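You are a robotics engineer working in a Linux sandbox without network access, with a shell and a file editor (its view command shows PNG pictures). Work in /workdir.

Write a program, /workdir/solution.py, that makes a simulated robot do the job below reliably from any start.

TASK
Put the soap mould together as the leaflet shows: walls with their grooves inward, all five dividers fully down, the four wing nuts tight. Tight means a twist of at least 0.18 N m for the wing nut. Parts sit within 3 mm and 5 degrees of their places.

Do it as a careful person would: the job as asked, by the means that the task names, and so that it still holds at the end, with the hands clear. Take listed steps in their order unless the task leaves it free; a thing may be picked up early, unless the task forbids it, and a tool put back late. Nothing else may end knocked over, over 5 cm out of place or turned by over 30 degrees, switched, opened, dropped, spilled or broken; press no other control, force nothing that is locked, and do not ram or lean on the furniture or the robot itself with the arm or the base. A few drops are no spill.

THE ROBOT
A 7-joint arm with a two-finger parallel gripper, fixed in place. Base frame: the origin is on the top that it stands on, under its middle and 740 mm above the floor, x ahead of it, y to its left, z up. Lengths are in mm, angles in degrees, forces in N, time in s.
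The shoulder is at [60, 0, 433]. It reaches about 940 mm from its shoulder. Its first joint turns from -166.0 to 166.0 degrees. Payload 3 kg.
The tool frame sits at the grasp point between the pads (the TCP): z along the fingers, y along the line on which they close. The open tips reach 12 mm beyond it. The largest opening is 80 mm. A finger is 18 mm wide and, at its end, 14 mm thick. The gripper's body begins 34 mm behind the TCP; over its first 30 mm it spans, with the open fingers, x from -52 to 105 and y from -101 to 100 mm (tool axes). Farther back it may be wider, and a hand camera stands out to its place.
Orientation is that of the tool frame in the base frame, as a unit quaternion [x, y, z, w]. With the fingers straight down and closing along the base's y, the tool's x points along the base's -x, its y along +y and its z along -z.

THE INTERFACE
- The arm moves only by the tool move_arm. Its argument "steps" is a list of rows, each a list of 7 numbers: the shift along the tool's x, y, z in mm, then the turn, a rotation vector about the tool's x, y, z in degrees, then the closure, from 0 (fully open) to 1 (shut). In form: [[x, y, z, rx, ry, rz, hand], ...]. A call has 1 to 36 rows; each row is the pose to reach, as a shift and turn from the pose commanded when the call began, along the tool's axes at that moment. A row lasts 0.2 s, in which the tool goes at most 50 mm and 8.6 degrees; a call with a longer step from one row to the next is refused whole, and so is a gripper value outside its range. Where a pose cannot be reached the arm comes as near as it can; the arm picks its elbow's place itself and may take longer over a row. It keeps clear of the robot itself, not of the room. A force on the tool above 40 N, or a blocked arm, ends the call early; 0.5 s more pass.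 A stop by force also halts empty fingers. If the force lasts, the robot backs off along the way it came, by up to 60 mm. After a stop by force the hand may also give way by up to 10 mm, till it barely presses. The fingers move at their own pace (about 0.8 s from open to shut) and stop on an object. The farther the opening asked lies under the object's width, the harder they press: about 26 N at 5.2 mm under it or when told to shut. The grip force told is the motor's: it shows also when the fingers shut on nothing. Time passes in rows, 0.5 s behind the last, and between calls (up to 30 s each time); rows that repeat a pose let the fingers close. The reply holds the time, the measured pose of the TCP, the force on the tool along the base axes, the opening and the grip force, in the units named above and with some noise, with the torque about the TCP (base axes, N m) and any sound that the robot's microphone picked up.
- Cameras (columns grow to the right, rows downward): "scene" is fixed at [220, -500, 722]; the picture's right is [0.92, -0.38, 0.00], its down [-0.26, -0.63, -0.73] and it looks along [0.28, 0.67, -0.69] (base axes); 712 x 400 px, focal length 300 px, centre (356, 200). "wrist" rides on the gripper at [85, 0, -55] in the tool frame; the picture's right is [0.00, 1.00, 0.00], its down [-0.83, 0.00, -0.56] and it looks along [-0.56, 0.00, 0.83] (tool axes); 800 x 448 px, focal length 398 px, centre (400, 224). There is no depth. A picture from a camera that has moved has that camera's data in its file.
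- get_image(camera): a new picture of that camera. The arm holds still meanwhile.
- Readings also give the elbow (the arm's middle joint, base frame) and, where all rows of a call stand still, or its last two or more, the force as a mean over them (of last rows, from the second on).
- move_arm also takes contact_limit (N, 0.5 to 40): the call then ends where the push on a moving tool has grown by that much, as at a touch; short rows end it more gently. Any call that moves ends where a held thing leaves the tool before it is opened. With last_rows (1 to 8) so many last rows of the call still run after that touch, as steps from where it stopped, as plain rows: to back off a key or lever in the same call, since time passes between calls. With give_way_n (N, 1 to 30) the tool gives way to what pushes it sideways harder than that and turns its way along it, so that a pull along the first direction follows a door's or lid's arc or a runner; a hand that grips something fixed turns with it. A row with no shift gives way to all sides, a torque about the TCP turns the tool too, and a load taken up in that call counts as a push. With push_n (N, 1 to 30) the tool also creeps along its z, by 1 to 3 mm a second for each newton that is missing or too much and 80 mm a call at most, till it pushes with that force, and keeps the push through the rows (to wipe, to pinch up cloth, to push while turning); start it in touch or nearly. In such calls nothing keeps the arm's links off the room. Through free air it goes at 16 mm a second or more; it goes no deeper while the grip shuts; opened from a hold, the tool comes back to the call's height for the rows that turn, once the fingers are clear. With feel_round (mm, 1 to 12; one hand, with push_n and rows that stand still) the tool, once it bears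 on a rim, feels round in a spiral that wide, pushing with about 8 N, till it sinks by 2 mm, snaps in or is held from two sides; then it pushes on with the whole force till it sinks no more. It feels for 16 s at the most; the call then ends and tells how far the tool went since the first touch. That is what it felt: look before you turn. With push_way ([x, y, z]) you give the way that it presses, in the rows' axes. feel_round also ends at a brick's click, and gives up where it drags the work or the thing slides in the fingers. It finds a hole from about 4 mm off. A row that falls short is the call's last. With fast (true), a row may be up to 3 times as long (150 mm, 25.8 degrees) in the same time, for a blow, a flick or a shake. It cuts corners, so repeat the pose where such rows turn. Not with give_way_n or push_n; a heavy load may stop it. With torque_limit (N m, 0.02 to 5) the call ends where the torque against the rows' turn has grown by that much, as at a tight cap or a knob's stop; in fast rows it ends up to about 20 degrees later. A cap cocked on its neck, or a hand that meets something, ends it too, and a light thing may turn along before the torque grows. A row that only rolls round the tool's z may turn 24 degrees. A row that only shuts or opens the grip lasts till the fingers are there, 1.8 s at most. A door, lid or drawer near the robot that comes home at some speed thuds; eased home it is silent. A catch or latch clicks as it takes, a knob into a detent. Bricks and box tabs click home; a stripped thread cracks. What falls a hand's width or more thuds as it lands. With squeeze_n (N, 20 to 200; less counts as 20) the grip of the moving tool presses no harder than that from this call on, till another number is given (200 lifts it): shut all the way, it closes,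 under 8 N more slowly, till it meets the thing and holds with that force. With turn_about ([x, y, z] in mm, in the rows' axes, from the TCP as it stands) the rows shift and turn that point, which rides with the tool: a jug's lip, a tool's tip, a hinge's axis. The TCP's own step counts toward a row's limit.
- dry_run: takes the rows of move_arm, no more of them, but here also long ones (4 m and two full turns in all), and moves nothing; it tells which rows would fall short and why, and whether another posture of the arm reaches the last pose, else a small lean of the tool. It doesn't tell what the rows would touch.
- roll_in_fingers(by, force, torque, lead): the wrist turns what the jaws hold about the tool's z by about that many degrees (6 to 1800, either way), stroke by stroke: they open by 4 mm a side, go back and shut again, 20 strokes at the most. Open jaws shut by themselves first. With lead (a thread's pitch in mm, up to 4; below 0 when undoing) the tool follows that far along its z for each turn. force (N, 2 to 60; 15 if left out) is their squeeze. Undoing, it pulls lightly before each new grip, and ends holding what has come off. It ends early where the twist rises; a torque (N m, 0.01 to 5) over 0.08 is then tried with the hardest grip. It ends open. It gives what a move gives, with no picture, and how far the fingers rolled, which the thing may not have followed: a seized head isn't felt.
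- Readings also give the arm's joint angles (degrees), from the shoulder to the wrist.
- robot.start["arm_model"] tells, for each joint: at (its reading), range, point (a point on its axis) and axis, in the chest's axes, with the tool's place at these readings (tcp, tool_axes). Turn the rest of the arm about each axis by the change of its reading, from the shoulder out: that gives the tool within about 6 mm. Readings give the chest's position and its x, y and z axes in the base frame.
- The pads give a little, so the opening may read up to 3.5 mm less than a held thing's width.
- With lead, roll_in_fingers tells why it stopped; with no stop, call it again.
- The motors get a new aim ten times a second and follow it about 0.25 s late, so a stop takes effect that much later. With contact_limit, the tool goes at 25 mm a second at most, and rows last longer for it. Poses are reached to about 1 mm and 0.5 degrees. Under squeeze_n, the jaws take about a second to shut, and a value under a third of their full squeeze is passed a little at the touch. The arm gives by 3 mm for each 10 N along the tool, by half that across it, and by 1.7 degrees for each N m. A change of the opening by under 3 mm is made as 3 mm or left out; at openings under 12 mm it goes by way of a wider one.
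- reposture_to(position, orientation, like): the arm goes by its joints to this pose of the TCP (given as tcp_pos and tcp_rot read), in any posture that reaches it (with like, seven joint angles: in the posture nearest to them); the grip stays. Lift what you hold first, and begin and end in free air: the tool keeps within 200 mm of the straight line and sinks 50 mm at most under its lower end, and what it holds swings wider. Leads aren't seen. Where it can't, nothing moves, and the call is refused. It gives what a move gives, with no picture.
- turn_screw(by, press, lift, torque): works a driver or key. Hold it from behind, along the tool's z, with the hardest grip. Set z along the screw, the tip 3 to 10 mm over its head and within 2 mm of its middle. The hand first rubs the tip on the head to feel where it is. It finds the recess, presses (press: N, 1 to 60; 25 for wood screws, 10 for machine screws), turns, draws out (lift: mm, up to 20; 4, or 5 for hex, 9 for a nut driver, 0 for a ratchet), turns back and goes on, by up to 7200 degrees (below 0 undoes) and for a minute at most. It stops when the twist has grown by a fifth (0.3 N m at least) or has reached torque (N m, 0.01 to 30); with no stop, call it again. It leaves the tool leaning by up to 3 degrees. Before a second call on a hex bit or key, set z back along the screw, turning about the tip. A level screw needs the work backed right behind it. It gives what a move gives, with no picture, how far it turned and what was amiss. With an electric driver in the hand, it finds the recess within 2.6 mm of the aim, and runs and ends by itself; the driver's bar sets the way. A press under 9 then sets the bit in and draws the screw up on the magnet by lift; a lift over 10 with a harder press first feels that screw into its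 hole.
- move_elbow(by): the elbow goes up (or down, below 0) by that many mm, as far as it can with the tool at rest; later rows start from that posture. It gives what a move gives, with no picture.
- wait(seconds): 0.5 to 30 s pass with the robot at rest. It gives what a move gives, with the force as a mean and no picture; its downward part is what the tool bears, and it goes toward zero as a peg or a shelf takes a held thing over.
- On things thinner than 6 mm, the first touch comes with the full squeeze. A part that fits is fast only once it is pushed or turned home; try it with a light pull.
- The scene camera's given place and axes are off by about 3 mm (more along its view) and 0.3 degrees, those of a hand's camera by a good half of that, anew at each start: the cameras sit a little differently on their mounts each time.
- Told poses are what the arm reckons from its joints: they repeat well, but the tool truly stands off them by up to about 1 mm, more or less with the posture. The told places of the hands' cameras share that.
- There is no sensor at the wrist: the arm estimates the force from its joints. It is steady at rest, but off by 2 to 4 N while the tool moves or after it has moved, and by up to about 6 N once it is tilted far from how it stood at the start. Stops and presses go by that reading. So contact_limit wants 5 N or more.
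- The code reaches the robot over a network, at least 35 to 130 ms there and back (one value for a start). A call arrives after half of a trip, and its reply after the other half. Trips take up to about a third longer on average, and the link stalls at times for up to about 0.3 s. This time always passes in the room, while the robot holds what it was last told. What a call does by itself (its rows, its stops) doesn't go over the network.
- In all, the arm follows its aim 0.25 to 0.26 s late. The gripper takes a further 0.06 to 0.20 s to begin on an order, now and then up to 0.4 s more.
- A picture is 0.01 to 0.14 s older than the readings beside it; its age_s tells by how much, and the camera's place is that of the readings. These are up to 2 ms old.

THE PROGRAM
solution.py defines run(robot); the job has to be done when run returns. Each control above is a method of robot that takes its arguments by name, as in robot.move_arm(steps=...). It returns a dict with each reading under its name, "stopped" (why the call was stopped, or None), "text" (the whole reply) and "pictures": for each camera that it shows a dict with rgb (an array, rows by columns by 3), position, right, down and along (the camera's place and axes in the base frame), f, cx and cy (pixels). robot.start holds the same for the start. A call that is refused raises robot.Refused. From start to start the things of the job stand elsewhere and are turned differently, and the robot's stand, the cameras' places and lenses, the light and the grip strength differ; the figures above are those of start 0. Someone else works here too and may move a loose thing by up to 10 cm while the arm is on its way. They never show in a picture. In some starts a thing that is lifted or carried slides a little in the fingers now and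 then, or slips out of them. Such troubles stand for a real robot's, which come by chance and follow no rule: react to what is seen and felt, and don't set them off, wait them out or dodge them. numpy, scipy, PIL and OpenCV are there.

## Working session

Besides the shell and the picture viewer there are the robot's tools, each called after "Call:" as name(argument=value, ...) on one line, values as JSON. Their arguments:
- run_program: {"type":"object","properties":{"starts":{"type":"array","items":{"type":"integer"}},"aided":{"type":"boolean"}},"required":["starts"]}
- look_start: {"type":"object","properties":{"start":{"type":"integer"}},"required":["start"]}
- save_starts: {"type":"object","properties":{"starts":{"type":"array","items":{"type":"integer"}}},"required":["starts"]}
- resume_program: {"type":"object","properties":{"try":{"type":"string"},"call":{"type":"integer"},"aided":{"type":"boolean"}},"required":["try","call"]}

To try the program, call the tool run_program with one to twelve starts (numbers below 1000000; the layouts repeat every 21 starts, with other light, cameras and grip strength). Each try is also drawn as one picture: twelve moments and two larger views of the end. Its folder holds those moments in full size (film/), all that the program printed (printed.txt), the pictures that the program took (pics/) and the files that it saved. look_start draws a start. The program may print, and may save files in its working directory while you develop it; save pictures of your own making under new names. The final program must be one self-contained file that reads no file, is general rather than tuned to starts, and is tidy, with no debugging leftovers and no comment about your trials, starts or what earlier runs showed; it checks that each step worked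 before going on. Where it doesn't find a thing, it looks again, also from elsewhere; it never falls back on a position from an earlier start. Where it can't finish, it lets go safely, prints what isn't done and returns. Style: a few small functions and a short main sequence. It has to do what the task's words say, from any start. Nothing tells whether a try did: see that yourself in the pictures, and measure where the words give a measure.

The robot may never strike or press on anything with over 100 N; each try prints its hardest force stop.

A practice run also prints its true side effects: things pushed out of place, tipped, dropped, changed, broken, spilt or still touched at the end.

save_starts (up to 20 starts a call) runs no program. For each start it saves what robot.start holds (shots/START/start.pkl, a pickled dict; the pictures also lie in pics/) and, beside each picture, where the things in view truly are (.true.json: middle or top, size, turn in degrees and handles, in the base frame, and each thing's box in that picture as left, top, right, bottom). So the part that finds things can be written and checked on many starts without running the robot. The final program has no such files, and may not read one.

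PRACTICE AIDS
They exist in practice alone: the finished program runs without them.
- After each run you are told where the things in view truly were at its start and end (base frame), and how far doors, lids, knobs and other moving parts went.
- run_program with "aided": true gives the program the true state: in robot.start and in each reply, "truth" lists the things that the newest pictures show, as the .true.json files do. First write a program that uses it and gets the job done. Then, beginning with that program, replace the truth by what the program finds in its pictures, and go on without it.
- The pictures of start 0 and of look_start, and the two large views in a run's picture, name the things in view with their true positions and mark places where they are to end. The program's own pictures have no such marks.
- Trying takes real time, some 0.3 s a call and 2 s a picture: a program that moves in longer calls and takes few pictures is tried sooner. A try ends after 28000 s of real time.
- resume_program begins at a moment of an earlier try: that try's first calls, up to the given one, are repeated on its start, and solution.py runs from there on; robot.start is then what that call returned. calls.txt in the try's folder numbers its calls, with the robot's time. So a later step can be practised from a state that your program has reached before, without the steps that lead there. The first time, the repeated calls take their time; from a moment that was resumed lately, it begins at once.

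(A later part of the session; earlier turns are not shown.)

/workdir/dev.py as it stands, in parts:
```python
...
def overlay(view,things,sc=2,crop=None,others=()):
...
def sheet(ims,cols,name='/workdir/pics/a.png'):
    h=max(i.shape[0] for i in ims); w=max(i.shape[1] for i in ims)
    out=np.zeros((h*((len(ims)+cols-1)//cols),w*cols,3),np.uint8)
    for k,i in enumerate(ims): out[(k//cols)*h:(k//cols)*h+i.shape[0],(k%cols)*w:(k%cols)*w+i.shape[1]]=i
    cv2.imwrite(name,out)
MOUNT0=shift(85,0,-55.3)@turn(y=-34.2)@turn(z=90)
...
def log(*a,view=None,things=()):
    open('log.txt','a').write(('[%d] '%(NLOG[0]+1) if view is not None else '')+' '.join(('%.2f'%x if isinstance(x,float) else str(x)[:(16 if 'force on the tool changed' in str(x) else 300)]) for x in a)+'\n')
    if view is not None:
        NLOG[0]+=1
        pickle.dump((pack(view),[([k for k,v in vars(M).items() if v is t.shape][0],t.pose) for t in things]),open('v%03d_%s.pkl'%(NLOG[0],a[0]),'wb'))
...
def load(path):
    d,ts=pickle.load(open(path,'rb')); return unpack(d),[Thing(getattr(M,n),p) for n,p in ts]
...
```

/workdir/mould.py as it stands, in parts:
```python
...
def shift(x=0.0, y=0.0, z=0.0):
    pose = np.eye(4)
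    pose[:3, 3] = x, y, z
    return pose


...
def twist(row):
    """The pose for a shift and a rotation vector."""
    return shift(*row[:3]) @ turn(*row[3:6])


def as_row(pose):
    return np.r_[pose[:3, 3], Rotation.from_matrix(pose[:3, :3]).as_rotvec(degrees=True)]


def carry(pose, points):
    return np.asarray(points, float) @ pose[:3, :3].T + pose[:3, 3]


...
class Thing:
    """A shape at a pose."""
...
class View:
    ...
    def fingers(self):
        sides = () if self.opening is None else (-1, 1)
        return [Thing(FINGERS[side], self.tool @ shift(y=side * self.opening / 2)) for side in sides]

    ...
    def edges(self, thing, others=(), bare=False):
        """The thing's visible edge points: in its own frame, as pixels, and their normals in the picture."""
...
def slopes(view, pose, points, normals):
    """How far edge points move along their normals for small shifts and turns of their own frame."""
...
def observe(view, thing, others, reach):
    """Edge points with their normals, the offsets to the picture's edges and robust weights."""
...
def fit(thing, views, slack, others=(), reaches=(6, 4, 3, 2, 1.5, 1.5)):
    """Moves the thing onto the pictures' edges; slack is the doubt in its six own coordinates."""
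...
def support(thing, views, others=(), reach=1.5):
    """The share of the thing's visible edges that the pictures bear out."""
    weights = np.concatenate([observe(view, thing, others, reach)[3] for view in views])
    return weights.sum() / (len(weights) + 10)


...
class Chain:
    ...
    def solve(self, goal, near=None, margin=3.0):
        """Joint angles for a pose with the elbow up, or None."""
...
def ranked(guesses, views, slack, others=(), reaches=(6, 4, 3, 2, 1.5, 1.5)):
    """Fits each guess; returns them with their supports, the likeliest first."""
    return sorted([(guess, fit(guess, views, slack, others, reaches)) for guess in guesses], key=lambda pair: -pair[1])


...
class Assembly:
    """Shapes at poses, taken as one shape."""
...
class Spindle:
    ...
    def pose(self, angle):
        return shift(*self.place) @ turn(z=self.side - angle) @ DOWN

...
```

```bash
cd /workdir; cat src/g_nuts.py src/h_main.py
```

```text
# ---------------------------------------------------------------- wing nuts

WING_TIPS = np.array([0.0, 0.0, 11.5])
WING_SPAN = 32.0


def tip_depth(tool):
    """How far the fingertips reach under the TCP."""
    return 12 * abs(tool[2, 2]) + 9 * abs(tool[2, 0])


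def over_nut(point, ground, rotation):
    """The tool's pose, so turned, with its fingertips just off the ground and point well on its pads."""
    tool = shift(point[0], point[1], ground + 0.8 + tip_depth(rotation)) @ rotation
    level = unit(rotation[:3, 0] * (1, 1, 0))
    tools = [shift(*level * offset) @ tool for offset in np.arange(-12, 12.1, 0.5)]
    inside = np.array([carry(inv(tool), point) for tool in tools])
    return tools[np.argmax(np.minimum(9 - abs(inside[:, 0]), 12 - inside[:, 2]) - 0.1 * abs(inside[:, 0]))]


def touch_down(arm, goal, gap=0.7):
    """Lowers the tool onto what lies near goal's height, and lifts it off by gap."""
    arm.go(shift(z=12) @ goal, contact_limit=8)
    arm.line(shift(z=-4) @ goal, step=3, contact_limit=5)
    height = arm.pose[2, 3] - goal[2, 3] + gap
    for attempt in range(5):
        arm.checked(arm.follow([shift(z=height + 2 + attempt / 3) @ goal, shift(z=height) @ goal]))
        if abs(arm.pose[2, 3] - goal[2, 3] - height) < 0.4:
            break
    log("touch", height, as_row(inv(goal) @ arm.pose))


def can_go(bench, tool, opening, but=None, also=()):
    return (bench.arm.chain.may_reach(tool) and bench.room(tool, opening, but, also, 2) > 1.5
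            and bench.arm.reaches(shift(z=115) @ tool, tool))


def look_at_nut(bench, nut):
    """Measures the nut from close by."""
    others = [thing for thing in bench.things if thing is not nut]
    views = bench.look_round(nut.middle, 220, 3, nut)
    spots = specks(views, nut.middle, 40, nut.middle[2], others, 1)
    found, score = fit_nut(spots[0][0], views, others) if spots else (None, 0)
    log("nut", score, found and (found.middle - nut.middle, tilt(found.pose), found.pose[2, 0]), view=views[-1], things=[found or nut])
    if score < 0.33:
        raise Trouble("a wing nut is not where it was")
    nut.pose = found.pose


def upright_pinch(bench, nut):
    """The tool's pose that takes a standing nut by its wing tips beside the finished mould, or None."""
    also = [Thing(kind.shape, bench.base.pose @ seat) for kind in KINDS for seat in bench.free_seats(kind)]
    tools = [shift(*carry(nut.pose, (0, 0, 15.5))) @ turn(z=heading(nut.pose) + yaw) @ DOWN for yaw in (90, -90)]
    tools.sort(key=lambda tool: -bench.room(tool, 44, nut, also))
    return next((tool for tool in tools if tilt(nut.pose) < 12 and can_go(bench, tool, 44, nut, also)), None)


def least_tilt(grip):
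    """How near to upright a nut so held can come on the board, before the hand touches it."""
    return tilt(grip @ DOWN) - (35 if grip[2, 0] < 0 else 46)


def ground_under(thing):
    """The height of the table, the board, the base or the walls, whichever the thing rests on."""
    levels = np.cumsum([0, BOARD_TOP, BASE_HEIGHT, WALL_HEIGHT])
    return levels[max((levels < thing.bounds[0][2] + 4).sum() - 1, 0)]


def tip_pinches(nut, worst=180):
    """Tool poses that take a lying nut by its wing tips, those first that let it be stood up."""
    ways = [turn(z=heading(nut.pose) + yaw) @ DOWN @ turn(y=lean) for yaw in (90, -90) for lean in range(-34, 48, 3)]
    ways = [(least_tilt(inv(nut.pose) @ way), way) for way in ways]
    for least, way in sorted(ways, key=lambda pair: max(pair[0], 22) + tilt(pair[1] @ DOWN) / 20):
        if least < worst and abs(nut.pose[2, 0]) < 0.26 and tilt(nut.pose) > 12:
            yield over_nut(carry(nut.pose, WING_TIPS), ground_under(nut), way)


def other_pinches(nut):
    """Tool poses that take a nut across its boss or, in a tight place, in any other way."""
    yaws = sorted(range(0, 360, 15), key=lambda yaw: abs(wrap(2 * yaw)))
    for aside, lean, yaw in itertools.product((0, 5, -5), (0, 15, -15, 28, -28), yaws):
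        rotation = turn(z=heading(nut.pose) + yaw) @ DOWN @ turn(y=lean)
        yield over_nut(carry(nut.pose, (0, 0, 6)) + aside * rotation[:3, 0], ground_under(nut), rotation)


def nut_places(bench, nut, yaws):
    """Free places on the board, turned from outward by the yaws; those near the nut and far from the edge first."""
    spots = [bench.board @ shift(x, y) for y in (135, 150, 165, 180) for x in range(-300, 301, 25)]
    spots = [spot for spot in spots
             if all(other.shape.depth(carry(inv(other.pose), spot[None, :3, 3]))[0] > 42 for other in bench.things)]
    costs = [norm(spot[:2, 3] - nut.middle[:2]) / 100 + abs((inv(bench.board) @ spot)[1, 3] - 145) / 25 for spot in spots]
    places = [(cost + extra, spot @ turn(z=90 + yaw)) for cost, spot in zip(costs, spots) for yaw, extra in yaws]
    return [place for _, place in sorted(places, key=lambda pair: pair[0])]


def standing_place(bench, nut):
    """A pose for the held nut from which it drops onto its foot, on a spot where it can be taken again; or None."""
    grip, side = bench.held.grip, np.sign(nut.pose[2, 1])
    places = nut_places(bench, nut, [(yaw, abs(abs(yaw) - 90) / 30) for yaw in range(-150, 181, 30)])
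    for angle in range(0, 41, 4):
        rest = resting(NUT, turn(x=side * angle), BOARD_TOP + 1.5)
        tool = rest @ grip
        if min(tool[2, 3] - tip_depth(tool), carry(tool, HAND.corners)[:, 2].min() - 1) > BOARD_TOP + 1:
            for place in places:
                if can_go(bench, place @ tool, 46) and upright_pinch(bench, Thing(NUT, place @ shift(z=BOARD_TOP))) is not None:
                    return place @ rest
    return None


def lying_place(bench, nut, by_tips):
    """A pose for the held nut on a free spot, where the hand can lean well over it next time."""
    grip, places = bench.held.grip, nut_places(bench, nut, [(yaw, abs(yaw) / 30) for yaw in range(-150, 181, 30)])
    rotation = turn(z=-np.degrees(np.arctan2(nut.pose[1, 2], nut.pose[0, 2]))) @ shift(*-nut.pose[:3, 3]) @ nut.pose
    flat = resting(NUT, turn(z=90) @ turn(x=99))
    for choosy, angle in itertools.product((True, False), (tilt(nut.pose) - 99, 20, 0) if by_tips else (0,)):
        rest = resting(NUT, turn(y=-angle) @ rotation, BOARD_TOP + 1.5)
        rest = shift(z=max(BOARD_TOP + 1.5 + tip_depth(rest @ grip) - (rest @ grip)[2, 3], 0)) @ rest
        for place in places:
            if can_go(bench, place @ rest @ grip, 46):
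                if not choosy or any(can_go(bench, tool, 52) for tool in tip_pinches(Thing(NUT, place @ flat), 25)):
                    return place @ rest
    raise Trouble("no free spot for a wing nut")


def pinch(bench, nut, tool, on_ground):
    """Takes the nut up with the tool at that pose."""
    arm, before = bench.arm, nut.middle
    arm.jaws(44)
    arm.travel(shift(z=115) @ tool)
    arm.go(shift(z=45) @ tool)
    view = arm.look()
    score = fit(nut, [view], (1.5, 1.5, 1.5, 1, 1, 1), bench.things)
    moved, sight = nut.middle - before, unit(before - view.camera[:3, 3])
    log("again", score, moved, view=view, things=[nut])
    if score < 0.33:
        raise Trouble("a wing nut is not where it was")
    nut.pose = shift(*-sight * (moved @ sight)) @ nut.pose
    tool = shift(*(nut.middle - before)[:2]) @ tool
    if on_ground:
        touch_down(arm, tool)
    else:
        arm.go(tool, contact_limit=8)
    arm.jaws(0)
    log("pinched", arm.opening, arm.reply["grip_force"])
    if arm.opening < 2:
        raise Trouble("the fingers missed a wing nut")
    bench.loose.remove(nut)
    bench.held = Held(NUT, inv(nut.pose) @ arm.pose)
    arm.go(shift(z=20) @ tool, step=5)


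def carry_low(bench, goal, via=()):
    """Carries the held nut to goal, by way of the points via and no higher than the things on the way need."""
    arm = bench.arm
    turns = [arm.aim] + arm.arc(goal)[0]
    corners = np.array([arm.aim[:2, 3], *via, goal[:2, 3]])
    marks = np.cumsum([0, *norm(np.diff(corners, axis=0), axis=1) + 1])
    shares, poses = np.linspace(0, 1, len(turns) + int(marks[-1] / 30) + 1), []
    for share in shares:
        index, rest = divmod(share * (len(turns) - 1), 1)
        poses.append(between(turns[int(index)], turns[min(int(index) + 1, len(turns) - 1)], rest))
        poses[-1][:3, 3] = *(np.interp(share * marks[-1], marks, values) for values in corners.T), 0
    for height in np.arange(min(arm.aim[2, 3], goal[2, 3]), CRUISE, 15):
        way = [shift(z=height) @ pose for pose in poses]
        if all(bench.room(pose, arm.opening, margin=12) > 10 for pose in way) and arm.reaches(*way):
            log("low", height, len(way), round(marks[-1]))
            arm.go(way[0])
            arm.go(*way[1:])
            return arm.go(goal, contact_limit=10)
    log("NOT LOW")
    arm.travel(goal)


def see_nut(bench):
    """Measures how a nut sits that is held by its wing tips; returns the picture and the nut in it."""
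    arm, held = bench.arm, bench.held
    view = arm.look()
    guesses = [Thing(NUT, view.tool @ inv(held.grip) @ shift(*WING_TIPS) @ turn(x=angle) @ shift(*-WING_TIPS))
               for angle in (0, 15, -15, 35, -35)]
    nut, score = ranked(guesses, [view], (2, 3, 3, 15, 5, 5), reaches=(10, 8, 6, 4, 3, 2, 2))[0]
    log("held nut", score, as_row(held.grip @ inv(view.tool) @ nut.pose), view=view, things=[nut])
    if score < 0.4 or arm.opening < WING_SPAN - 4:
        raise Trouble("a wing nut has slipped in the fingers")
    held.grip = inv(nut.pose) @ view.tool
    return view, nut


def set_down(bench, pose):
    """Lowers the held thing to that pose and lets go; it is loose again."""
    arm, held = bench.arm, bench.held
    tool = pose @ held.grip
    if held.shape is NUT:
        carry_low(bench, shift(z=20) @ tool)
    else:
        arm.travel(shift(z=115) @ tool)
        arm.go(shift(z=20) @ tool, contact_limit=8)
    arm.line(tool, step=3, contact_limit=5)
    if arm.opening < 1:
        raise Trouble("a part has slipped out of the fingers")
    arm.jaws(arm.opening + 16)
    bench.held = None
    bench.loose.append(Thing(held.shape, pose))
    arm.go(shift(z=115) @ tool)
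    return bench.loose[-1]


def some_pinch(bench, nut):
    tools = itertools.chain(tip_pinches(nut), other_pinches(nut))
    return next((tool for tool in tools if can_go(bench, tool, 44, nut)), None)


def turn_up(bench, nut, tool):
    """Takes a nut and sets it down on a free spot, standing if the hand can lean far enough."""
    log("pick", tilt(tool @ DOWN), least_tilt(inv(nut.pose) @ tool))
    pinch(bench, nut, tool, True)
    by_tips = bench.arm.opening > WING_SPAN - 4
    pose = standing_place(bench, nut) if by_tips else None
    pose = lying_place(bench, nut, by_tips) if pose is None else pose
    log("set down", tilt(pose), tilt(pose @ bench.held.grip @ DOWN), carry(inv(bench.board), pose[:3, 3]))
    return set_down(bench, pose)


def stand_nut(bench, nut):
    """Turns the nut until it stands where it can be taken from above; returns it so, or None if it is out of reach."""
    for _ in range(7):
        look_at_nut(bench, nut)
        if upright_pinch(bench, nut) is not None:
            return nut
        tool = some_pinch(bench, nut)
        if tool is None:
            log("NO PINCH")
            return None
        nut = turn_up(bench, nut, tool)
    raise Trouble("a wing nut does not stand up")


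def stand_nuts(bench):
    """Stands the nuts up while the walls are not yet in the hand's way."""
    for nut in sorted(bench.nuts, key=lambda nut: -carry(inv(bench.board), nut.middle)[1]):
        if upright_pinch(bench, nut) is None:
            stand_nut(bench, nut)


# ---------------------------------------------------------------- screwing

STROKE_END = 30.0
GRIP_HEIGHT = 15.5


class Spindle:
    """Poses of the tool on a stud's axis, by the angle that the arm's last joint has turned."""

    def __init__(self, bench, stud):
        self.arm, self.place = bench.arm, carry(bench.base.pose, (*stud, WALL_HEIGHT + GRIP_HEIGHT))
        self.side, self.angle = bearing(self.place), STROKE_END - 180

    def pose(self, angle):
        return shift(*self.place) @ turn(z=self.side - angle) @ DOWN

    def spin(self, angle, step, **options):
        """Turns the tool to that angle at the height where it is."""
        angles = np.linspace(self.angle, angle, int(abs(angle - self.angle) / step) + 2)[1:]
        rise = shift(z=self.arm.aim[2, 3] - self.place[2])
        stopped = self.arm.follow([rise @ self.pose(between) for between in angles], **options)
        middle = (self.angle + angle) / 2
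        self.angle = middle + as_row(inv(self.pose(middle)) @ self.arm.pose)[5]
        return stopped


def start_nut(bench, stud):
    """Sets the held nut over the stud and starts it on the thread."""
    arm, held = bench.arm, bench.held
    spindle = Spindle(bench, stud)
    yaw = heading(spindle.pose(spindle.angle) @ inv(held.grip)) - heading(bench.base.pose)
    seat = shift(*stud) @ turn(z=yaw)
    beside = bench.base.pose @ shift(0.45 * stud[0], 0, STUD_HEIGHT + 8) @ seat @ held.grip
    corner = carry(bench.base.pose, (1.45 * stud[0], carry(inv(bench.base.pose), arm.pose[:3, 3])[1], 0))
    if arm.reaches(beside):
        carry_low(bench, beside, [corner[:2]])
    for attempt in range(10):
        hover(bench, seat, STUD_HEIGHT + 8, see_nut)
        top = bench.base.pose @ shift(z=STUD_HEIGHT) @ spiral(attempt) @ seat @ held.grip
        arm.settle(shift(z=3) @ top, tolerance=0.3)
        stopped = arm.line(shift(z=-9) @ top, step=2, contact_limit=6)
        log("stud", attempt, stopped, as_row(inv(top) @ arm.pose), arm.force)
        if arm.pose[2, 3] < top[2, 3] - 3.5:
            break
    else:
        raise Trouble("a wing nut does not go on its stud")
    nut = arm.pose @ inv(held.grip)
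    arm.follow([nut @ turn(z=-angle) @ held.grip for angle in range(8, 161, 8)], push_n=4)
    log("started", (inv(top) @ arm.pose)[:3, 3], arm.force, arm.opening)
    bench.held = None
    bench.seated.append((NUT, inv(bench.base.pose) @ arm.pose @ inv(held.grip)))
    arm.jaws(44)
    arm.go(shift(z=30) @ arm.aim)


def nut_on(bench, stud):
    """Looks at the nut on a stud; returns its pose on the base."""
    arm, spindle = bench.arm, Spindle(bench, stud)
    others = [(shape, pose) for shape, pose in bench.seated if shape is not NUT or norm(pose[:2, 3] - stud) > 10]
    for side, angle in enumerate((0, -90, -150)):
        if side or norm(arm.pose[:2, 3] - spindle.place[:2]) > 10:
            arm.travel(shift(z=40) @ spindle.pose(angle))
        view, old = arm.look(), bench.base.pose
        if bench.refit_mould([view]) < 0.3:
            bench.base.pose = old
            raise Trouble("the mould is not where it was")
        guesses = [Thing(NUT, bench.base.pose @ shift(*stud, WALL_HEIGHT + height) @ turn(z=yaw))
                   for height in (0, 3.5, 7) for yaw in range(0, 180, 15)]
        mould = [bench.base] + [Thing(shape, bench.base.pose @ pose) for shape, pose in others]
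        nut, score = ranked(guesses, [view], (0.5, 0.5, 3, 1, 1, 15), mould, (8, 6, 4, 3, 2, 2))[0]
        log("nut on", score, as_row(inv(bench.base.pose @ shift(*stud, WALL_HEIGHT)) @ nut.pose), view=view, things=mould + [nut])
        if score > 0.36:
            bench.seated = others + [(NUT, inv(bench.base.pose) @ nut.pose)]
            return bench.seated[-1][1]
    bench.seated = others
    raise Trouble("a wing nut is not on its stud")


def feels_tight(spindle):
    """Turns on in small steps, until the twist is clearly high or clearly low."""
    twists = []
    while spindle.angle < STROKE_END + 70:
        spindle.spin(spindle.angle + 4, 5)
        twists.append(spindle.arm.reply["torque"][2])
        if len(twists) > 1 and (np.mean(twists[-2:]) < 0.17 or np.mean(twists[-2:]) > 0.6):
            break
        if len(twists) > 3 and np.mean(twists[-4:]) > 0.42:
            break
    log("twists", np.array(twists), spindle.arm.opening)
    return len(twists) > 1 and np.mean(twists[-2:]) > 0.33


def tighten(bench, stud):
    """Screws the nut down by half turns, with the fingers across its boss and between its wings."""
    arm, nut = bench.arm, nut_on(bench, stud)
    spindle = Spindle(bench, stud)
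    phase = (spindle.side - heading(bench.base.pose @ nut) - STROKE_END) % 180 + STROKE_END - 180
    arm.travel(shift(z=30) @ spindle.pose(phase), 0)
    arm.go(spindle.pose(phase), contact_limit=8)
    spindle.angle = phase
    for stroke in range(24):
        arm.jaws(0)
        if not 9 < arm.opening < 16:
            raise Trouble("the fingers missed a wing nut on its stud")
        tight = False
        while not tight and spindle.angle < STROKE_END - 2:
            tight = spindle.spin(STROKE_END, 10, torque_limit=0.35) and feels_tight(spindle)
        arm.jaws(42)
        if tight:
            log("tight", stroke)
            return arm.go(shift(z=30) @ arm.aim)
        arm.checked(spindle.spin(spindle.angle - 180, 22))
    raise Trouble("a wing nut does not get tight")


def fasten(bench, stud):
    """Puts a wing nut on the stud and tightens it."""
    if not any(shape is NUT and norm(pose[:2, 3] - stud) < 10 for shape, pose in bench.seated):
        place = carry(bench.base.pose, (*stud, 0))
        nuts = sorted(bench.nuts, key=lambda nut: norm(nut.middle - place) + tilt(nut.pose) * 5)
        nut = next(filter(None, (stand_nut(bench, nut) for nut in nuts)), None)
        if nut is None:
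            raise Trouble("a wing nut is missing or out of reach")
        pinch(bench, nut, upright_pinch(bench, nut), False)
        start_nut(bench, stud)
    tighten(bench, stud)
    if nut_on(bench, stud)[2, 3] > WALL_HEIGHT + 2:
        raise Trouble("a wing nut is not down on the wall")


# ---------------------------------------------------------------- the job

def free_place(bench):
    """A pose at which the held thing can be set down on the board, the right way up."""
    held = bench.held
    if held.shape is NUT:
        return lying_place(bench, Thing(NUT, bench.arm.pose @ inv(held.grip)), False)
    for y, x, yaw in itertools.product((150, 120, 180, 30), sorted(range(-300, 301, 30), key=abs), (0, 180, 90, -90)):
        part = Thing(held.shape, bench.board @ shift(x, y) @ turn(z=yaw))
        inside = (abs(carry(inv(bench.board) @ part.pose, held.shape.corners)[:, :2] - (0, 55)) < (355, 155)).all()
        if inside and all(not near(part, other, 15) or distance(part, other) > 15 for other in bench.things):
            if can_go(bench, part.pose @ held.grip, 40):
                return part.pose
    raise Trouble("no free spot for a part")


def let_go(bench):
    """Frees the hand and lifts it clear."""
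    arm = bench.arm
    if bench.held and arm.opening > 1:
        log("STILL HELD")
        set_down(bench, free_place(bench))
    bench.held = None
    arm.jaws(max(arm.opening + 12, 80 * (1 - arm.closure)))
    arm.line(lifted(arm.pose, 190))


def persist(bench, step, *arguments):
    """Does a step; after a mishap it looks over the bench and begins the step anew. Returns whether it worked."""
    for attempt in range(6):
        try:
            if bench.muddled:
                let_go(bench)
                survey(bench)
                bench.muddled = False
            step(bench, *arguments)
            return True
        except (Trouble, bench.arm.robot.Refused) as trouble:
            log("TROUBLE", step.__name__, trouble, bench.arm.reply["time"], bench.arm.pose[:3, 3], bench.arm.opening)
            bench.muddled, bench.trouble = True, trouble
    return False


def assemble(bench):
    """Takes the leaflet's steps in their order; returns what is left undone."""
    persist(bench, stand_nuts)
    for index, kind in enumerate(KINDS):
        while bench.free_seats(kind):
            if not persist(bench, place, kind):
                return [f"the {kind.name}s" for kind in KINDS[index:]] + ["the wing nuts"]
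    loose = sum(not persist(bench, fasten, stud) for stud in (STUDS[0], STUDS[3], STUDS[1], STUDS[2]))
    return [f"{loose} of the wing nuts"] if loose else []


def run(robot):
    bench = Bench(Arm(robot))
    undone = assemble(bench)
    try:
        let_go(bench)
    except (Trouble, robot.Refused) as trouble:
        print(f"The hand is not clear: {trouble}.")
    print(f"Not done: {', '.join(undone)} ({bench.trouble})." if undone else "The mould is together.")
```

```bash
cd /workdir; cat summ3.py; cat t31.py; cat t32.py; cat t33.py; ls runs/037_start43 | head -20; python - <<'E'
import json
print(json.load(open('/workdir/shots/1/pics/000_scene.true.json'))['things'][:3])
E
```

```text
import sys,glob,re
for d in sorted(glob.glob(f'runs/{sys.argv[1]}_start*'),key=lambda d:int(d.split('start')[1])):
    L=open(d+'/log.txt').read().split('\n')
    picks=sum(l.startswith('pick') for l in L)
    downs=''.join(l.split()[1] for l in L if l.startswith('down'))
    studs=''.join(l.split()[1] for l in L if l.startswith('stud'))
    lows=[l.split()[1].split('.')[0] if l.startswith('low') else 'X' for l in L if l.startswith(('low','NOT LOW'))]
    print('==',d[5:],'picks',picks,'downs',downs,'studs',studs,'tight',[int(l.split()[1]) for l in L if l.startswith('tight')],'low',' '.join(lows),'|',open(d+'/printed.txt').read()[-150:].strip())
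    for i,l in enumerate(L):
        if l.startswith(('TROUBLE','REPOST','STILL','NO PINCH','levelled')): print('   ',i+1,re.sub(r'the arm was stopped: stopped in row|; the commanded pose is now the measured one|TROUBLE ','',l)[:150])
import re,glob,numpy as np
np.set_printoptions(precision=1,suppress=True,linewidth=170)
import sys
for f in sorted(glob.glob(f'runs/{sys.argv[1]}_start*/log.txt')):
    cur=None; out=[]
    for l in open(f):
        m=re.match(r'\[(\d+)\] pregrasp (\w+ \w+)',l)
        if m: cur=[m.group(2),[],False]; out.append(cur)
        m=re.match(r'\[(\d+)\] held ([\d.]+) \[(.*)\]',l)
        if m and cur:
            r=np.array(m.group(3).split(),float); cur[1].append(f'[{m.group(1)}] {m.group(2)} x{r[0]:.1f} z{r[2]:.1f} p{r[4]:.1f}')
            if abs(r[[0,2,4]]).max()>1.5: cur[2]=True
        m=re.match(r'down \d+ .*?\[(.*?)\]',l)
        if m and cur:
            r=np.array(m.group(1).split(),float); cur[1].append(f'DOWN{r[2]:.0f}')
            if r[2]<-4: cur[2]=True
    print(f.split('/')[1],len(out))
    for c in out:
        if c[2]: print('   ',c[0],' | '.join(c[1])[:260])
from dev import *
import re
def cases(run):
    for d in sorted(glob.glob(f'runs/{run}_start*')):
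        grip=None; failed=False
        for l in open(d+'/log.txt'):
            if 'pregrasp' in l: grip=None; failed=False
            m=re.match(r'down \d+ .*?\[(.*?)\]',l)
            if m: failed=True
            m=re.match(r'\[(\d+)\] held ([\d.]+) \[(.*)\]',l)
            if m:
                v,ts=load(glob.glob(f'{d}/v{int(m.group(1)):03d}_*.pkl')[0]); p=ts[-1]
                if grip is None: grip=inv(p.pose)@v.tool@twist(np.array(m.group(3).split(),float))
                yield d[-2:],int(m.group(1)),v,p,grip,failed
if __name__=='__main__':
  for s,n,v,p,grip,failed in cases('035'):
    if failed and p.shape is LONG_WALL: continue
    t0=time.time()
    a=Thing(p.shape,v.tool@inv(grip)); sa=fit(a,[v],(.5,.5,.5,.3,.3,.5),reaches=(5,4,3,2,2))
    gs=[Thing(p.shape,v.tool@shift(x,0,z)@turn(y=pp)@inv(grip)) for x,z,pp in itertools.product((0,-3,3),(0,4,8),(0,-3,3,-8,8))]
    b,sb=ranked(gs,[v],(2,.5,2,.3,2,.5),reaches=(8,5,3,2,2))[0]
    r=lambda t: as_row(inv(v.tool)@t.pose@grip)[[0,2,4]].round(1)
    name=[k.name for k in KINDS if k.shape is p.shape][0]
    print(s,n,name[0]+name.split()[1][0],'F' if failed else '-','%.2f'%sa,r(a),'%.3f'%(sb-sa),r(b),flush=True)
from dev import *
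# offline: nut planning on saved states
class R:
    def __init__(s,n): s.start=pickle.load(open(f'/workdir/shots/{n}/start.pkl','rb'))
def off_bench(s):
    V,S,B,T=saved(s%21); a=Arm(R(s%21)); b=Bench(a); b.base=Thing(BASE,B); b.board=B@shift(z=-20); b.loose=true_things([t for t in T if t.get('tilt',0)<30])
    b.leaflet=[Thing(LEAFLET,b.board@shift(0,-148,-8)@turn(x=29.5))]
    return b
if __name__=='__main__':
  for s in (22,29):
    b=off_bench(s); f=sorted(glob.glob(f'runs/035_start{s}/v*nut.pkl'))[-1]; v,ts=load(f); nut=ts[0]; b.loose.append(nut)
    t0=time.time(); t=some_pinch(b,nut)
    print(s,carry(inv(b.board),nut.middle),tilt(nut.pose),None if t is None else (tilt(t@DOWN),as_row(inv(nut.pose)@t)),time.time()-t0)
    print([(carry(inv(b.board),p.middle).round(),round(heading(p.pose)-heading(b.board))) for p in b.loose if p.shape is LONG_WALL])
calls.txt
film
film.png
log.txt
pics
printed.txt
solution.py
v001_nut.pkl
v002_again.pkl
v003_nut.pkl
v004_again.pkl
v005_nut.pkl
v006_again.pkl
v007_nut.pkl
v008_again.pkl
v009_nut.pkl
v010_again.pkl
v011_nut.pkl
v012_again.pkl
v013_nut.pkl
[{'name': 'long wall', 'centre': [750.0, -429.0, 31.0], 'size': [244.0, 18.0, 45.0], 'yaw': 36.0, 'tilt': 0, 'foot_top_z': [8.0, 53.0], 'box': [423, 188, 484, 207]}, {'name': 'end wall', 'centre': [324.0, -22.0, 31.0], 'size': [132.0, 8.0, 45.0], 'yaw': 135.0, 'tilt': 0, 'foot_top_z': [8.0, 53.0], 'box': [492, 287, 521, 349]}, {'name': 'long wall', 'centre': [739.0, -350.0, 31.0], 'size': [244.0, 18.0, 45.0], 'yaw': -135.0, 'tilt': 0, 'foot_top_z': [8.0, 53.0], 'box': [412, 196, 475, 211]}]
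```

```bash
cd /workdir; grep -n -E "mount|pregrasp long div|closed|held |down |levelled|mould |TROUBLE" runs/037_start43/log.txt | sed -n 1,200p | awk '/long div/{f=1} f' | head -40 | cut -c1-200; grep mount runs/037_start*/log.txt | awk -F: '!s[$1]++' | cut -c1-120
```

```text
277:[81] pregrasp long divider 0.72 [-0.03  0.1   0.28 -0.14 -0.02  0.02]
278:closed 3.00 37.90 [ 0.  -2.1 -2.5] [-0.13 -0.05  0.48  0.03  0.07  0.01]
279:[82] held 0.59 [ 0.7   0.11 -1.04 -0.01  0.31  0.04] 0.15 [ 2.64  0.11 -2.14 -0.1   1.7  -0.02]
280:[83] mould 0.64 [-0.09  0.34 -0.3   0.04  0.09  0.06]
281:[84] held 0.77 [-0.    0.02  0.01 -0.02  0.02 -0.01] 0.01 [ 0.21  0.04  0.5  -0.02  0.68 -0.04]
282:[85] mould 0.62 [-0.09 -0.38  0.3   0.02  0.   -0.01]
283:down 0 stopped in row 7 [ -0.22  -0.16 -22.65  -0.04  -0.43   0.07] [-1.5 -1.1 -0.6]
284:levelled [-0.26 -0.84 -0.56 -0.01  0.79 -0.32] [-1.3 -0.7  2.7]
285:[86] held 0.68 [ 0.65 -0.01 -1.01 -0.01  0.3   0.03] 0.03 [-0.01  0.04 -0.49 -0.01  1.62 -0.04]
286:[87] mould 0.66 [-0.86  0.35 -0.43  0.01 -0.07  0.03]
287:[88] held 0.72 [ 0.66 -0.02 -1.04 -0.02  0.28  0.04] 0.03 [ 0.02  0.03 -0.26 -0.02  1.95 -0.03]
288:[89] mould 0.62 [ 0.11 -0.1   0.24 -0.01 -0.03 -0.03]
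289:down 1 stopped in row 7 [ -0.12  -0.03 -23.     0.11  -0.21   0.11] [-1.3  0.6 -0.3]
290:levelled [-0.75  0.26  0.74 -0.14  0.37  0.08] [-1.8 -2.3 -0.5]
291:[90] held 0.63 [ 1.41 -0.06 -1.15 -0.04  0.15  0.08] 0.09 [ 2.56 -0.08 -2.38 -0.1   0.29  0.08]
292:[91] mould 0.65 [-0.28 -0.   -0.2   0.02  0.01  0.02]
293:[92] held 0.74 [-0.15  0.02  0.17 -0.    0.08 -0.01] 0.00 [-0.1   0.03  0.49 -0.    0.45 -0.03]
294:[93] mould 0.63 [ 0.1  -0.18  0.17  0.   -0.01 -0.02]
295:down 2 stopped in row 7 [ -0.29   0.27 -24.45   0.01  -0.37  -0.01] [-1.3 -0.2  0.4]
296:levelled [-0.06 -0.95 -1.68 -0.01  0.68 -0.21] [-1.8 -1.2 -3.5]
297:[94] held 0.66 [-0.05  0.01 -0.91  0.03  0.55 -0.01] 0.07 [-0.43  0.03 -1.2   0.01  1.02 -0.03]
298:[95] mould 0.65 [ 0.01 -0.04 -0.18  0.03  0.03  0.03]
299:[96] held 0.67 [-0.02  0.01 -0.88  0.03  0.51  0.  ] 0.08 [-0.55 -0.01 -1.83 -0.01  0.35  0.  ]
300:[97] mould 0.63 [ 0.03  0.11  0.04  0.   -0.01 -0.03]
301:down 3 stopped in row 7 [ -0.9    0.01 -23.03   0.01  -0.53   0.16] [ 0.8 -1.5 -0.1]
302:levelled [-0.12  0.14  0.52 -0.    0.81  0.  ] [-1.9  0.1 -1.2]
303:[98] held 0.65 [ 0.07  0.   -0.73  0.03  0.47  0.01] 0.08 [-0.62  0.01 -1.75 -0.    0.28 -0.01]
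304:[99] mould 0.66 [-0.34  0.34 -0.01  0.02  0.03  0.04]
305:[100] held 0.67 [ 0.12  0.01 -0.76  0.02  0.44  0.  ] 0.08 [-0.63  0.   -1.81 -0.01  0.21 -0.  ]
306:[101] mould 0.63 [ 0.24 -0.01  0.24  0.01 -0.02 -0.01]
307:down 4 stopped in row 7 [ -0.2   -0.21 -23.02   0.05  -0.39  -0.07] [ 0.  -2.1 -0.3]
308:levelled [0.   0.13 0.68 0.13 0.62 0.03] [-0.6  0.4  0.5]
309:[102] held 0.59 [ 0.96 -0.04 -0.39  0.01  0.25  0.07] 0.14 [-1.15  0.   -1.45 -0.01  0.52 -0.  ]
310:[103] mould 0.66 [-0.08 -0.31 -0.2   0.01  0.02  0.  ]
311:[104] held 0.75 [ 0.01  0.   -0.    0.    0.01 -0.01] 0.00 [ 0.02  0.01  0.04  0.    0.06 -0.01]
312:[105] mould 0.63 [-0.1   0.03  0.02  0.    0.01  0.  ]
313:down 5 stopped in row 7 [ -0.73   0.19 -23.62  -0.12  -0.58  -0.08] [-1.3 -1.3 -0.2]
314:levelled [ 0.84  0.83 -1.01  0.35  0.83  0.17] [-1.  -2.5 -1. ]
315:[106] held 0.66 [ 0.36 -0.05 -0.72 -0.    0.4   0.06] 0.09 [-0.42 -0.05 -2.72 -0.03 -0.41  0.03]
316:[107] mould 0.65 [ 0.09  0.09 -0.2  -0.01  0.05 -0.03]
runs/037_start36/log.txt:mount [ 0.96 -0.44 -0.35 -0.04 -0.06 -0.03] [ 279.51 -427.8    27.47    0.      0.02  -44.99]
runs/037_start37/log.txt:mount [ 2.2   0.28 -1.11  0.12 -0.11  0.09] [ 526.18 -181.22   27.25   -0.1     0.04  -45.12]
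runs/037_start38/log.txt:mount [-1.45  0.94  0.14 -0.06 -0.13 -0.1 ] [549.96 144.98  27.25   0.12   0.07  -0.03]
runs/037_start39/log.txt:mount [ 0.4  -0.42 -0.06 -0.14 -0.09 -0.02] [549.64 244.25  27.04  -0.18   0.04  -0.03]
runs/037_start40/log.txt:mount [-2.45 -2.21 -1.8  -0.05  0.02  0.  ] [550.69 -54.89  26.9    0.03   0.11  -0.05]
runs/037_start41/log.txt:mount [-0.9   1.26  0.44  0.07 -0.06 -0.05] [549.58 144.65  27.29  -0.04   0.14  -0.04]
runs/037_start42/log.txt:mount [-0.17 -0.23  0.89 -0.12  0.05 -0.04] [ 500.41 -105.21   28.61   -0.14   -0.03    0.03]
runs/037_start43/log.txt:mount [-0.72 -1.82 -2.82 -0.06 -0.16  0.05] [ 525.82 -180.42   26.2     0.      0.08  -45.11]
runs/037_start45/log.txt:mount [ 0.83  1.36  0.98 -0.18 -0.21  0.23] [ 491.   -215.42   25.78   -0.1     0.04  -45.04]
runs/037_start46/log.txt:mount [ 1.08  0.85  0.92  0.13 -0.02 -0.01] [497.5  278.26  28.38  -0.15   0.05  44.97]
runs/037_start47/log.txt:mount [ 0.09  1.12  0.47  0.08 -0.07  0.29] [550.11 -54.99  28.53  -0.12  -0.05   0.02]
runs/037_start48/log.txt:mount [ 1.96  0.81  0.03  0.23  0.09 -0.02] [549.88 -55.44  29.18  -0.09  -0.05  -0.05]
```

```bash
cd /workdir; grep -l -i finger t*.py; cat > t35.py <<'E'
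from dev import *
ims=[]
for s in (43,45,36,40):
    f=sorted(glob.glob(f'runs/037_start{s}/v*_nut.pkl'))[0]; v,ts=load(f)
    print(s,v.opening,as_row(inv(MOUNT0)@v.mount))
    im=overlay(v,v.fingers,sc=3)
    px=np.vstack([v.edges(t)[1] for t in v.fingers[:1]]).mean(0)*3
    px2=np.vstack([v.edges(t)[1] for t in v.fingers[1:]]).mean(0)*3
    ims.append(np.hstack([cv2.getRectSubPix(im,(300,300),tuple(map(float,p))) for p in (px,px2)]))
sheet(ims,2)
E
python t35.py
```

```text
t8.py
43 80.0 [-1.61 -1.62 -2.6  -0.13 -0.17  0.05]
45 80.1 [ 0.83  0.12  0.49 -0.17 -0.13  0.21]
36 80.0 [ 0.96 -0.05  0.15 -0.05 -0.08 -0.06]
40 80.1 [-1.35 -1.63 -1.41 -0.06  0.04  0.05]
```

View /workdir/pics/a.png

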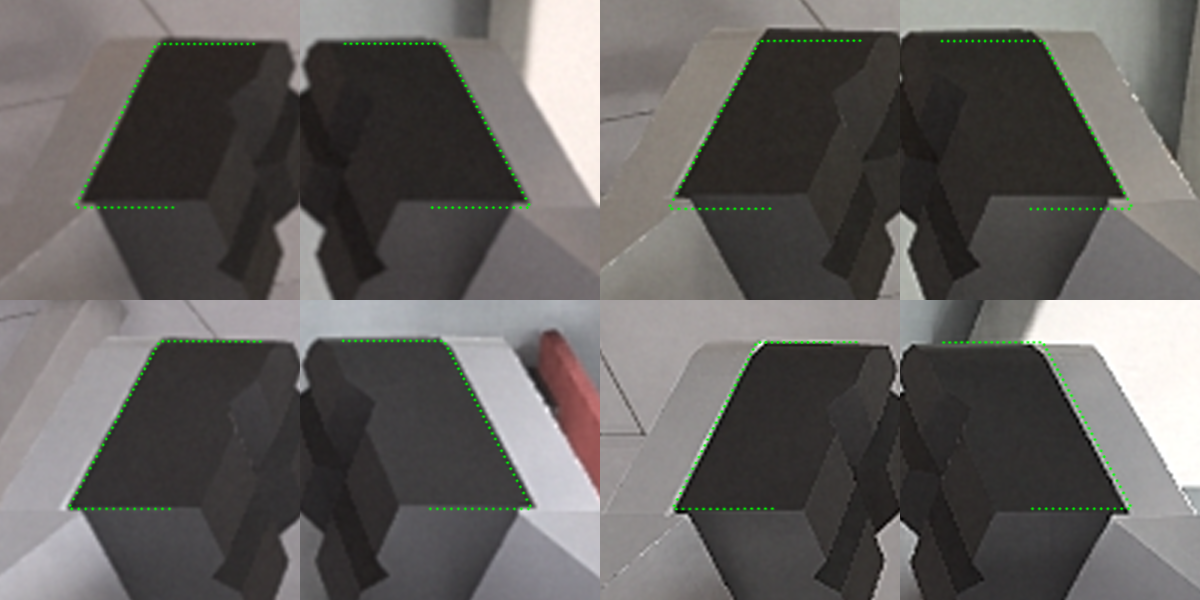

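```bash
cd /workdir; cat > t36.py <<'E'
from dev import *
from multiprocessing import Pool
def fingerfit(v,mount,rot=0.001):
    v.mount=mount; first=mount; sig=np.array([3,3,3,rot,rot,rot])
    for reach in (12,8,6,4,3,2,1.5):
        A=np.diag(1/sig**2); b=-as_row(inv(first)@v.mount)/sig**2
        for t in v.fingers:
            pts,nm,off,w=observe(v,t,[],reach)
            J=-slopes(v,v.camera,carry(inv(v.camera)@t.pose,pts),nm)
            A+=J.T@(J*w[:,None]); b+=J.T@(w*off)
        v.mount=v.mount@twist(np.linalg.solve(A,b))
    return v.mount,np.mean([support(t,[v]) for t in v.fingers])
if __name__=='__main__':
  for d in sorted(glob.glob('runs/037_start*')):
    fs=sorted(glob.glob(d+'/v*_nut.pkl'))[:3]; out=[]
    for f in fs:
        v,ts=load(f); m0=v.mount
        if v.opening<79: continue
        m,sc=fingerfit(v,m0); out.append((as_row(inv(m0)@m)[:3],round(sc,2),v.opening))
    z=[l for l in open(d+'/log.txt') if l.startswith('mount')][0].split('[')[2].split()[2]
    print(d[-2:],z,*out)
E
python t36.py; grep -n "^mount" runs/037_start45/log.txt | head -3; nproc
```

```text
36 27.47 (array([-0.11,  0.28,  0.37]), np.float64(0.73), 80.0)
37 27.25 (array([-0.03,  0.24,  0.12]), np.float64(0.72), 80.1)
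38 27.25 (array([0.12, 0.18, 0.41]), np.float64(0.73), 79.9)
39 27.04 (array([-0.04,  0.45,  0.25]), np.float64(0.69), 80.0) (array([-0.25,  0.36, -0.07]), np.float64(0.72), 80.0) (array([-0.14,  0.37,  0.04]), np.float64(0.71), 80.0)
40 26.9 (array([ 0.13, -0.32, -0.28]), np.float64(0.69), 80.1)
41 27.29 (array([0.01, 0.34, 0.39]), np.float64(0.67), 79.9)
42 28.61 (array([ 0.13, -0.08,  1.66]), np.float64(0.63), 80.0)
43 26.2 (array([-0.11,  0.3 , -0.3 ]), np.float64(0.73), 80.0) (array([ 0.1 ,  0.27, -0.29]), np.float64(0.66), 79.6)
45 25.78 (array([ 0.03,  0.61, -0.79]), np.float64(0.73), 80.1)
46 28.38 (array([-0.24, -0.06,  1.68]), np.float64(0.64), 79.9)
47 28.53 (array([-0.02,  0.22,  1.64]), np.float64(0.71), 80.0)
48 29.18 (array([-0.13, -0.16,  2.42]), np.float64(0.71), 79.9)
9:mount [ 0.83  1.36  0.98 -0.18 -0.21  0.23] [ 491.   -215.42   25.78   -0.1     0.04  -45.04]
37:mount [ 0.81  1.58  0.67 -0.17 -0.18  0.18] [ 491.   -215.39   26.22    0.01    0.04  -44.97]
258:mount [ 0.74  1.83  0.27 -0.14 -0.16  0.17] [ 492.37 -214.64   26.45   -0.1    -0.04  -45.04]
2
```

```bash
cd /workdir; cat > t37.py <<'E'
from dev import *
from t36 import fingerfit
import re
d='runs/037_start43'
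v0,_=load(sorted(glob.glob(d+'/v*_nut.pkl'))[0]); m,_=fingerfit(v0,v0.mount)
vp,(pp,)=load(glob.glob(d+'/v081_*')[0])
vh,(ph,)=load(glob.glob(d+'/v082_*')[0])
vm,tm=load(glob.glob(d+'/v085_*')[0])
print('mount diff',as_row(inv(vh.mount)@m))
print('pregrasp part',as_row(pp.pose),'base',as_row(tm[0].pose))
taken=inv(ph.pose)@vh.tool@twist([0.7,0.11,-1.04,-0.01,0.31,0.04]); print('taken',as_row(taken))
for dz in (None,0,-0.9):
    mm=vh.mount if dz is None else m@shift(0,0,dz)
    for v in (vp,vh,vm): v.mount=mm
    a=Thing(pp.shape,pp.pose); s=fit(a,[vp],(3,3,3,.3,.3,1.5)); print(dz,'pre',round(s,2),as_row(inv(pp.pose)@a.pose),a.pose[2,3])
    for v in (vh,vm):
        gs=[Thing(pp.shape,v.tool@shift(x,0,z)@inv(taken)) for x in (-2,0,2) for z in (-2,0,2)]
        for t,s in ranked(gs,[v],(3,1,3,.3,2,.5),reaches=(8,5,3,2,2))[:2]: print('   held',round(s,2),as_row(inv(v.tool)@t.pose@taken))
    A=Thing(Assembly([(t.shape,inv(tm[0].pose)@t.pose) for t in tm[:-1]]),tm[0].pose); s=fit(A,[vm],(3,3,3,.05,.05,1),[tm[-1]]); print('   mould',round(s,2),as_row(inv(tm[0].pose)@A.pose))
vm,tm=load(glob.glob(d+'/v085_*')[0])
sheet([overlay(vm,tm,sc=2)[:, 300:1300]],1)
E
python t37.py; grep -n -i -E "wall|divider|base" runs/037_start43/printed.txt | head; grep -n "" runs/037_start43/calls.txt | sed -n '1,3p'; grep -n TROUBLE runs/037_start43/log.txt | head -3
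```

```text
mount diff [-0.14  0.14  0.33 -0.01 -0.    0.05]
pregrasp part [ 669.58 -281.72    6.98    0.06    0.05   44.93] base [ 526.64 -180.47   27.57    0.02    0.23  -45.08]
taken [  -0.      0.     37.   -180.     -0.01   -0.  ]
None pre 0.71 [ 0.63 -0.02  1.31 -0.03 -0.03  0.  ] 8.293820036791166
   held 0.73 [ 2.4   0.11 -1.79 -0.06  1.7  -0.02]
   held 0.71 [ 2.11  0.11 -1.56 -0.04  1.52 -0.01]
   held 0.77 [ 2.59  0.13 -1.88 -0.1   1.88 -0.05]
   held 0.76 [ 2.44  0.12 -1.85 -0.09  1.72 -0.04]
   mould 0.62 [ 0.    0.   -0.01  0.01  0.   -0.  ]
0 pre 0.72 [ 0.3   0.1   1.14 -0.05 -0.04 -0.04] 8.122050438439993
   held 0.74 [ 2.29 -0.07 -1.77 -0.1   1.79  0.01]
   held 0.73 [ 2.09 -0.07 -1.65 -0.09  1.65  0.02]
   held 0.77 [ 2.28 -0.05 -1.73 -0.13  1.84 -0.01]
   held 0.76 [ 2.17 -0.05 -1.64 -0.12  1.78 -0.  ]
   mould 0.62 [-0.32  0.14 -0.19 -0.    0.01 -0.04]
-0.9 pre 0.72 [ 0.76  0.09  1.79 -0.05 -0.03 -0.04] 8.76913926877471
   held 0.74 [ 2.81 -0.07 -2.54 -0.1   1.79  0.01]
   held 0.73 [ 2.57 -0.06 -2.27 -0.08  1.74  0.02]
   held 0.76 [ 2.72 -0.05 -2.34 -0.12  1.9  -0.01]
   held 0.76 [ 2.66 -0.04 -2.32 -0.11  1.82 -0.01]
   mould 0.62 [ 0.21  0.13  0.54  0.    0.01 -0.04]
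1:Not done: the long dividers, the cross dividers, the wing nuts (the arm was stopped: stopped in row 7: the held thing left the tool; the commanded pose is now the measured one).
1:1 0.8 s move_arm
2:2 1.6 s move_arm
3:3 2.5 s move_arm
19:TROUBLE stand_nuts a part has slipped out of the fingers 105.20 [ 711.7 -173.2   45.1] 0.00
80:TROUBLE stand_nuts the arm was stopped: stopped in row 12: the held thing left the tool; the commanded pose is now the measured one 553.00 [ 799.  -188.1   73.3] 0.00
116:TROUBLE stand_nuts a wing nut is not where it was 823.50 [620.2 -52.5  65.7] 43.20
```

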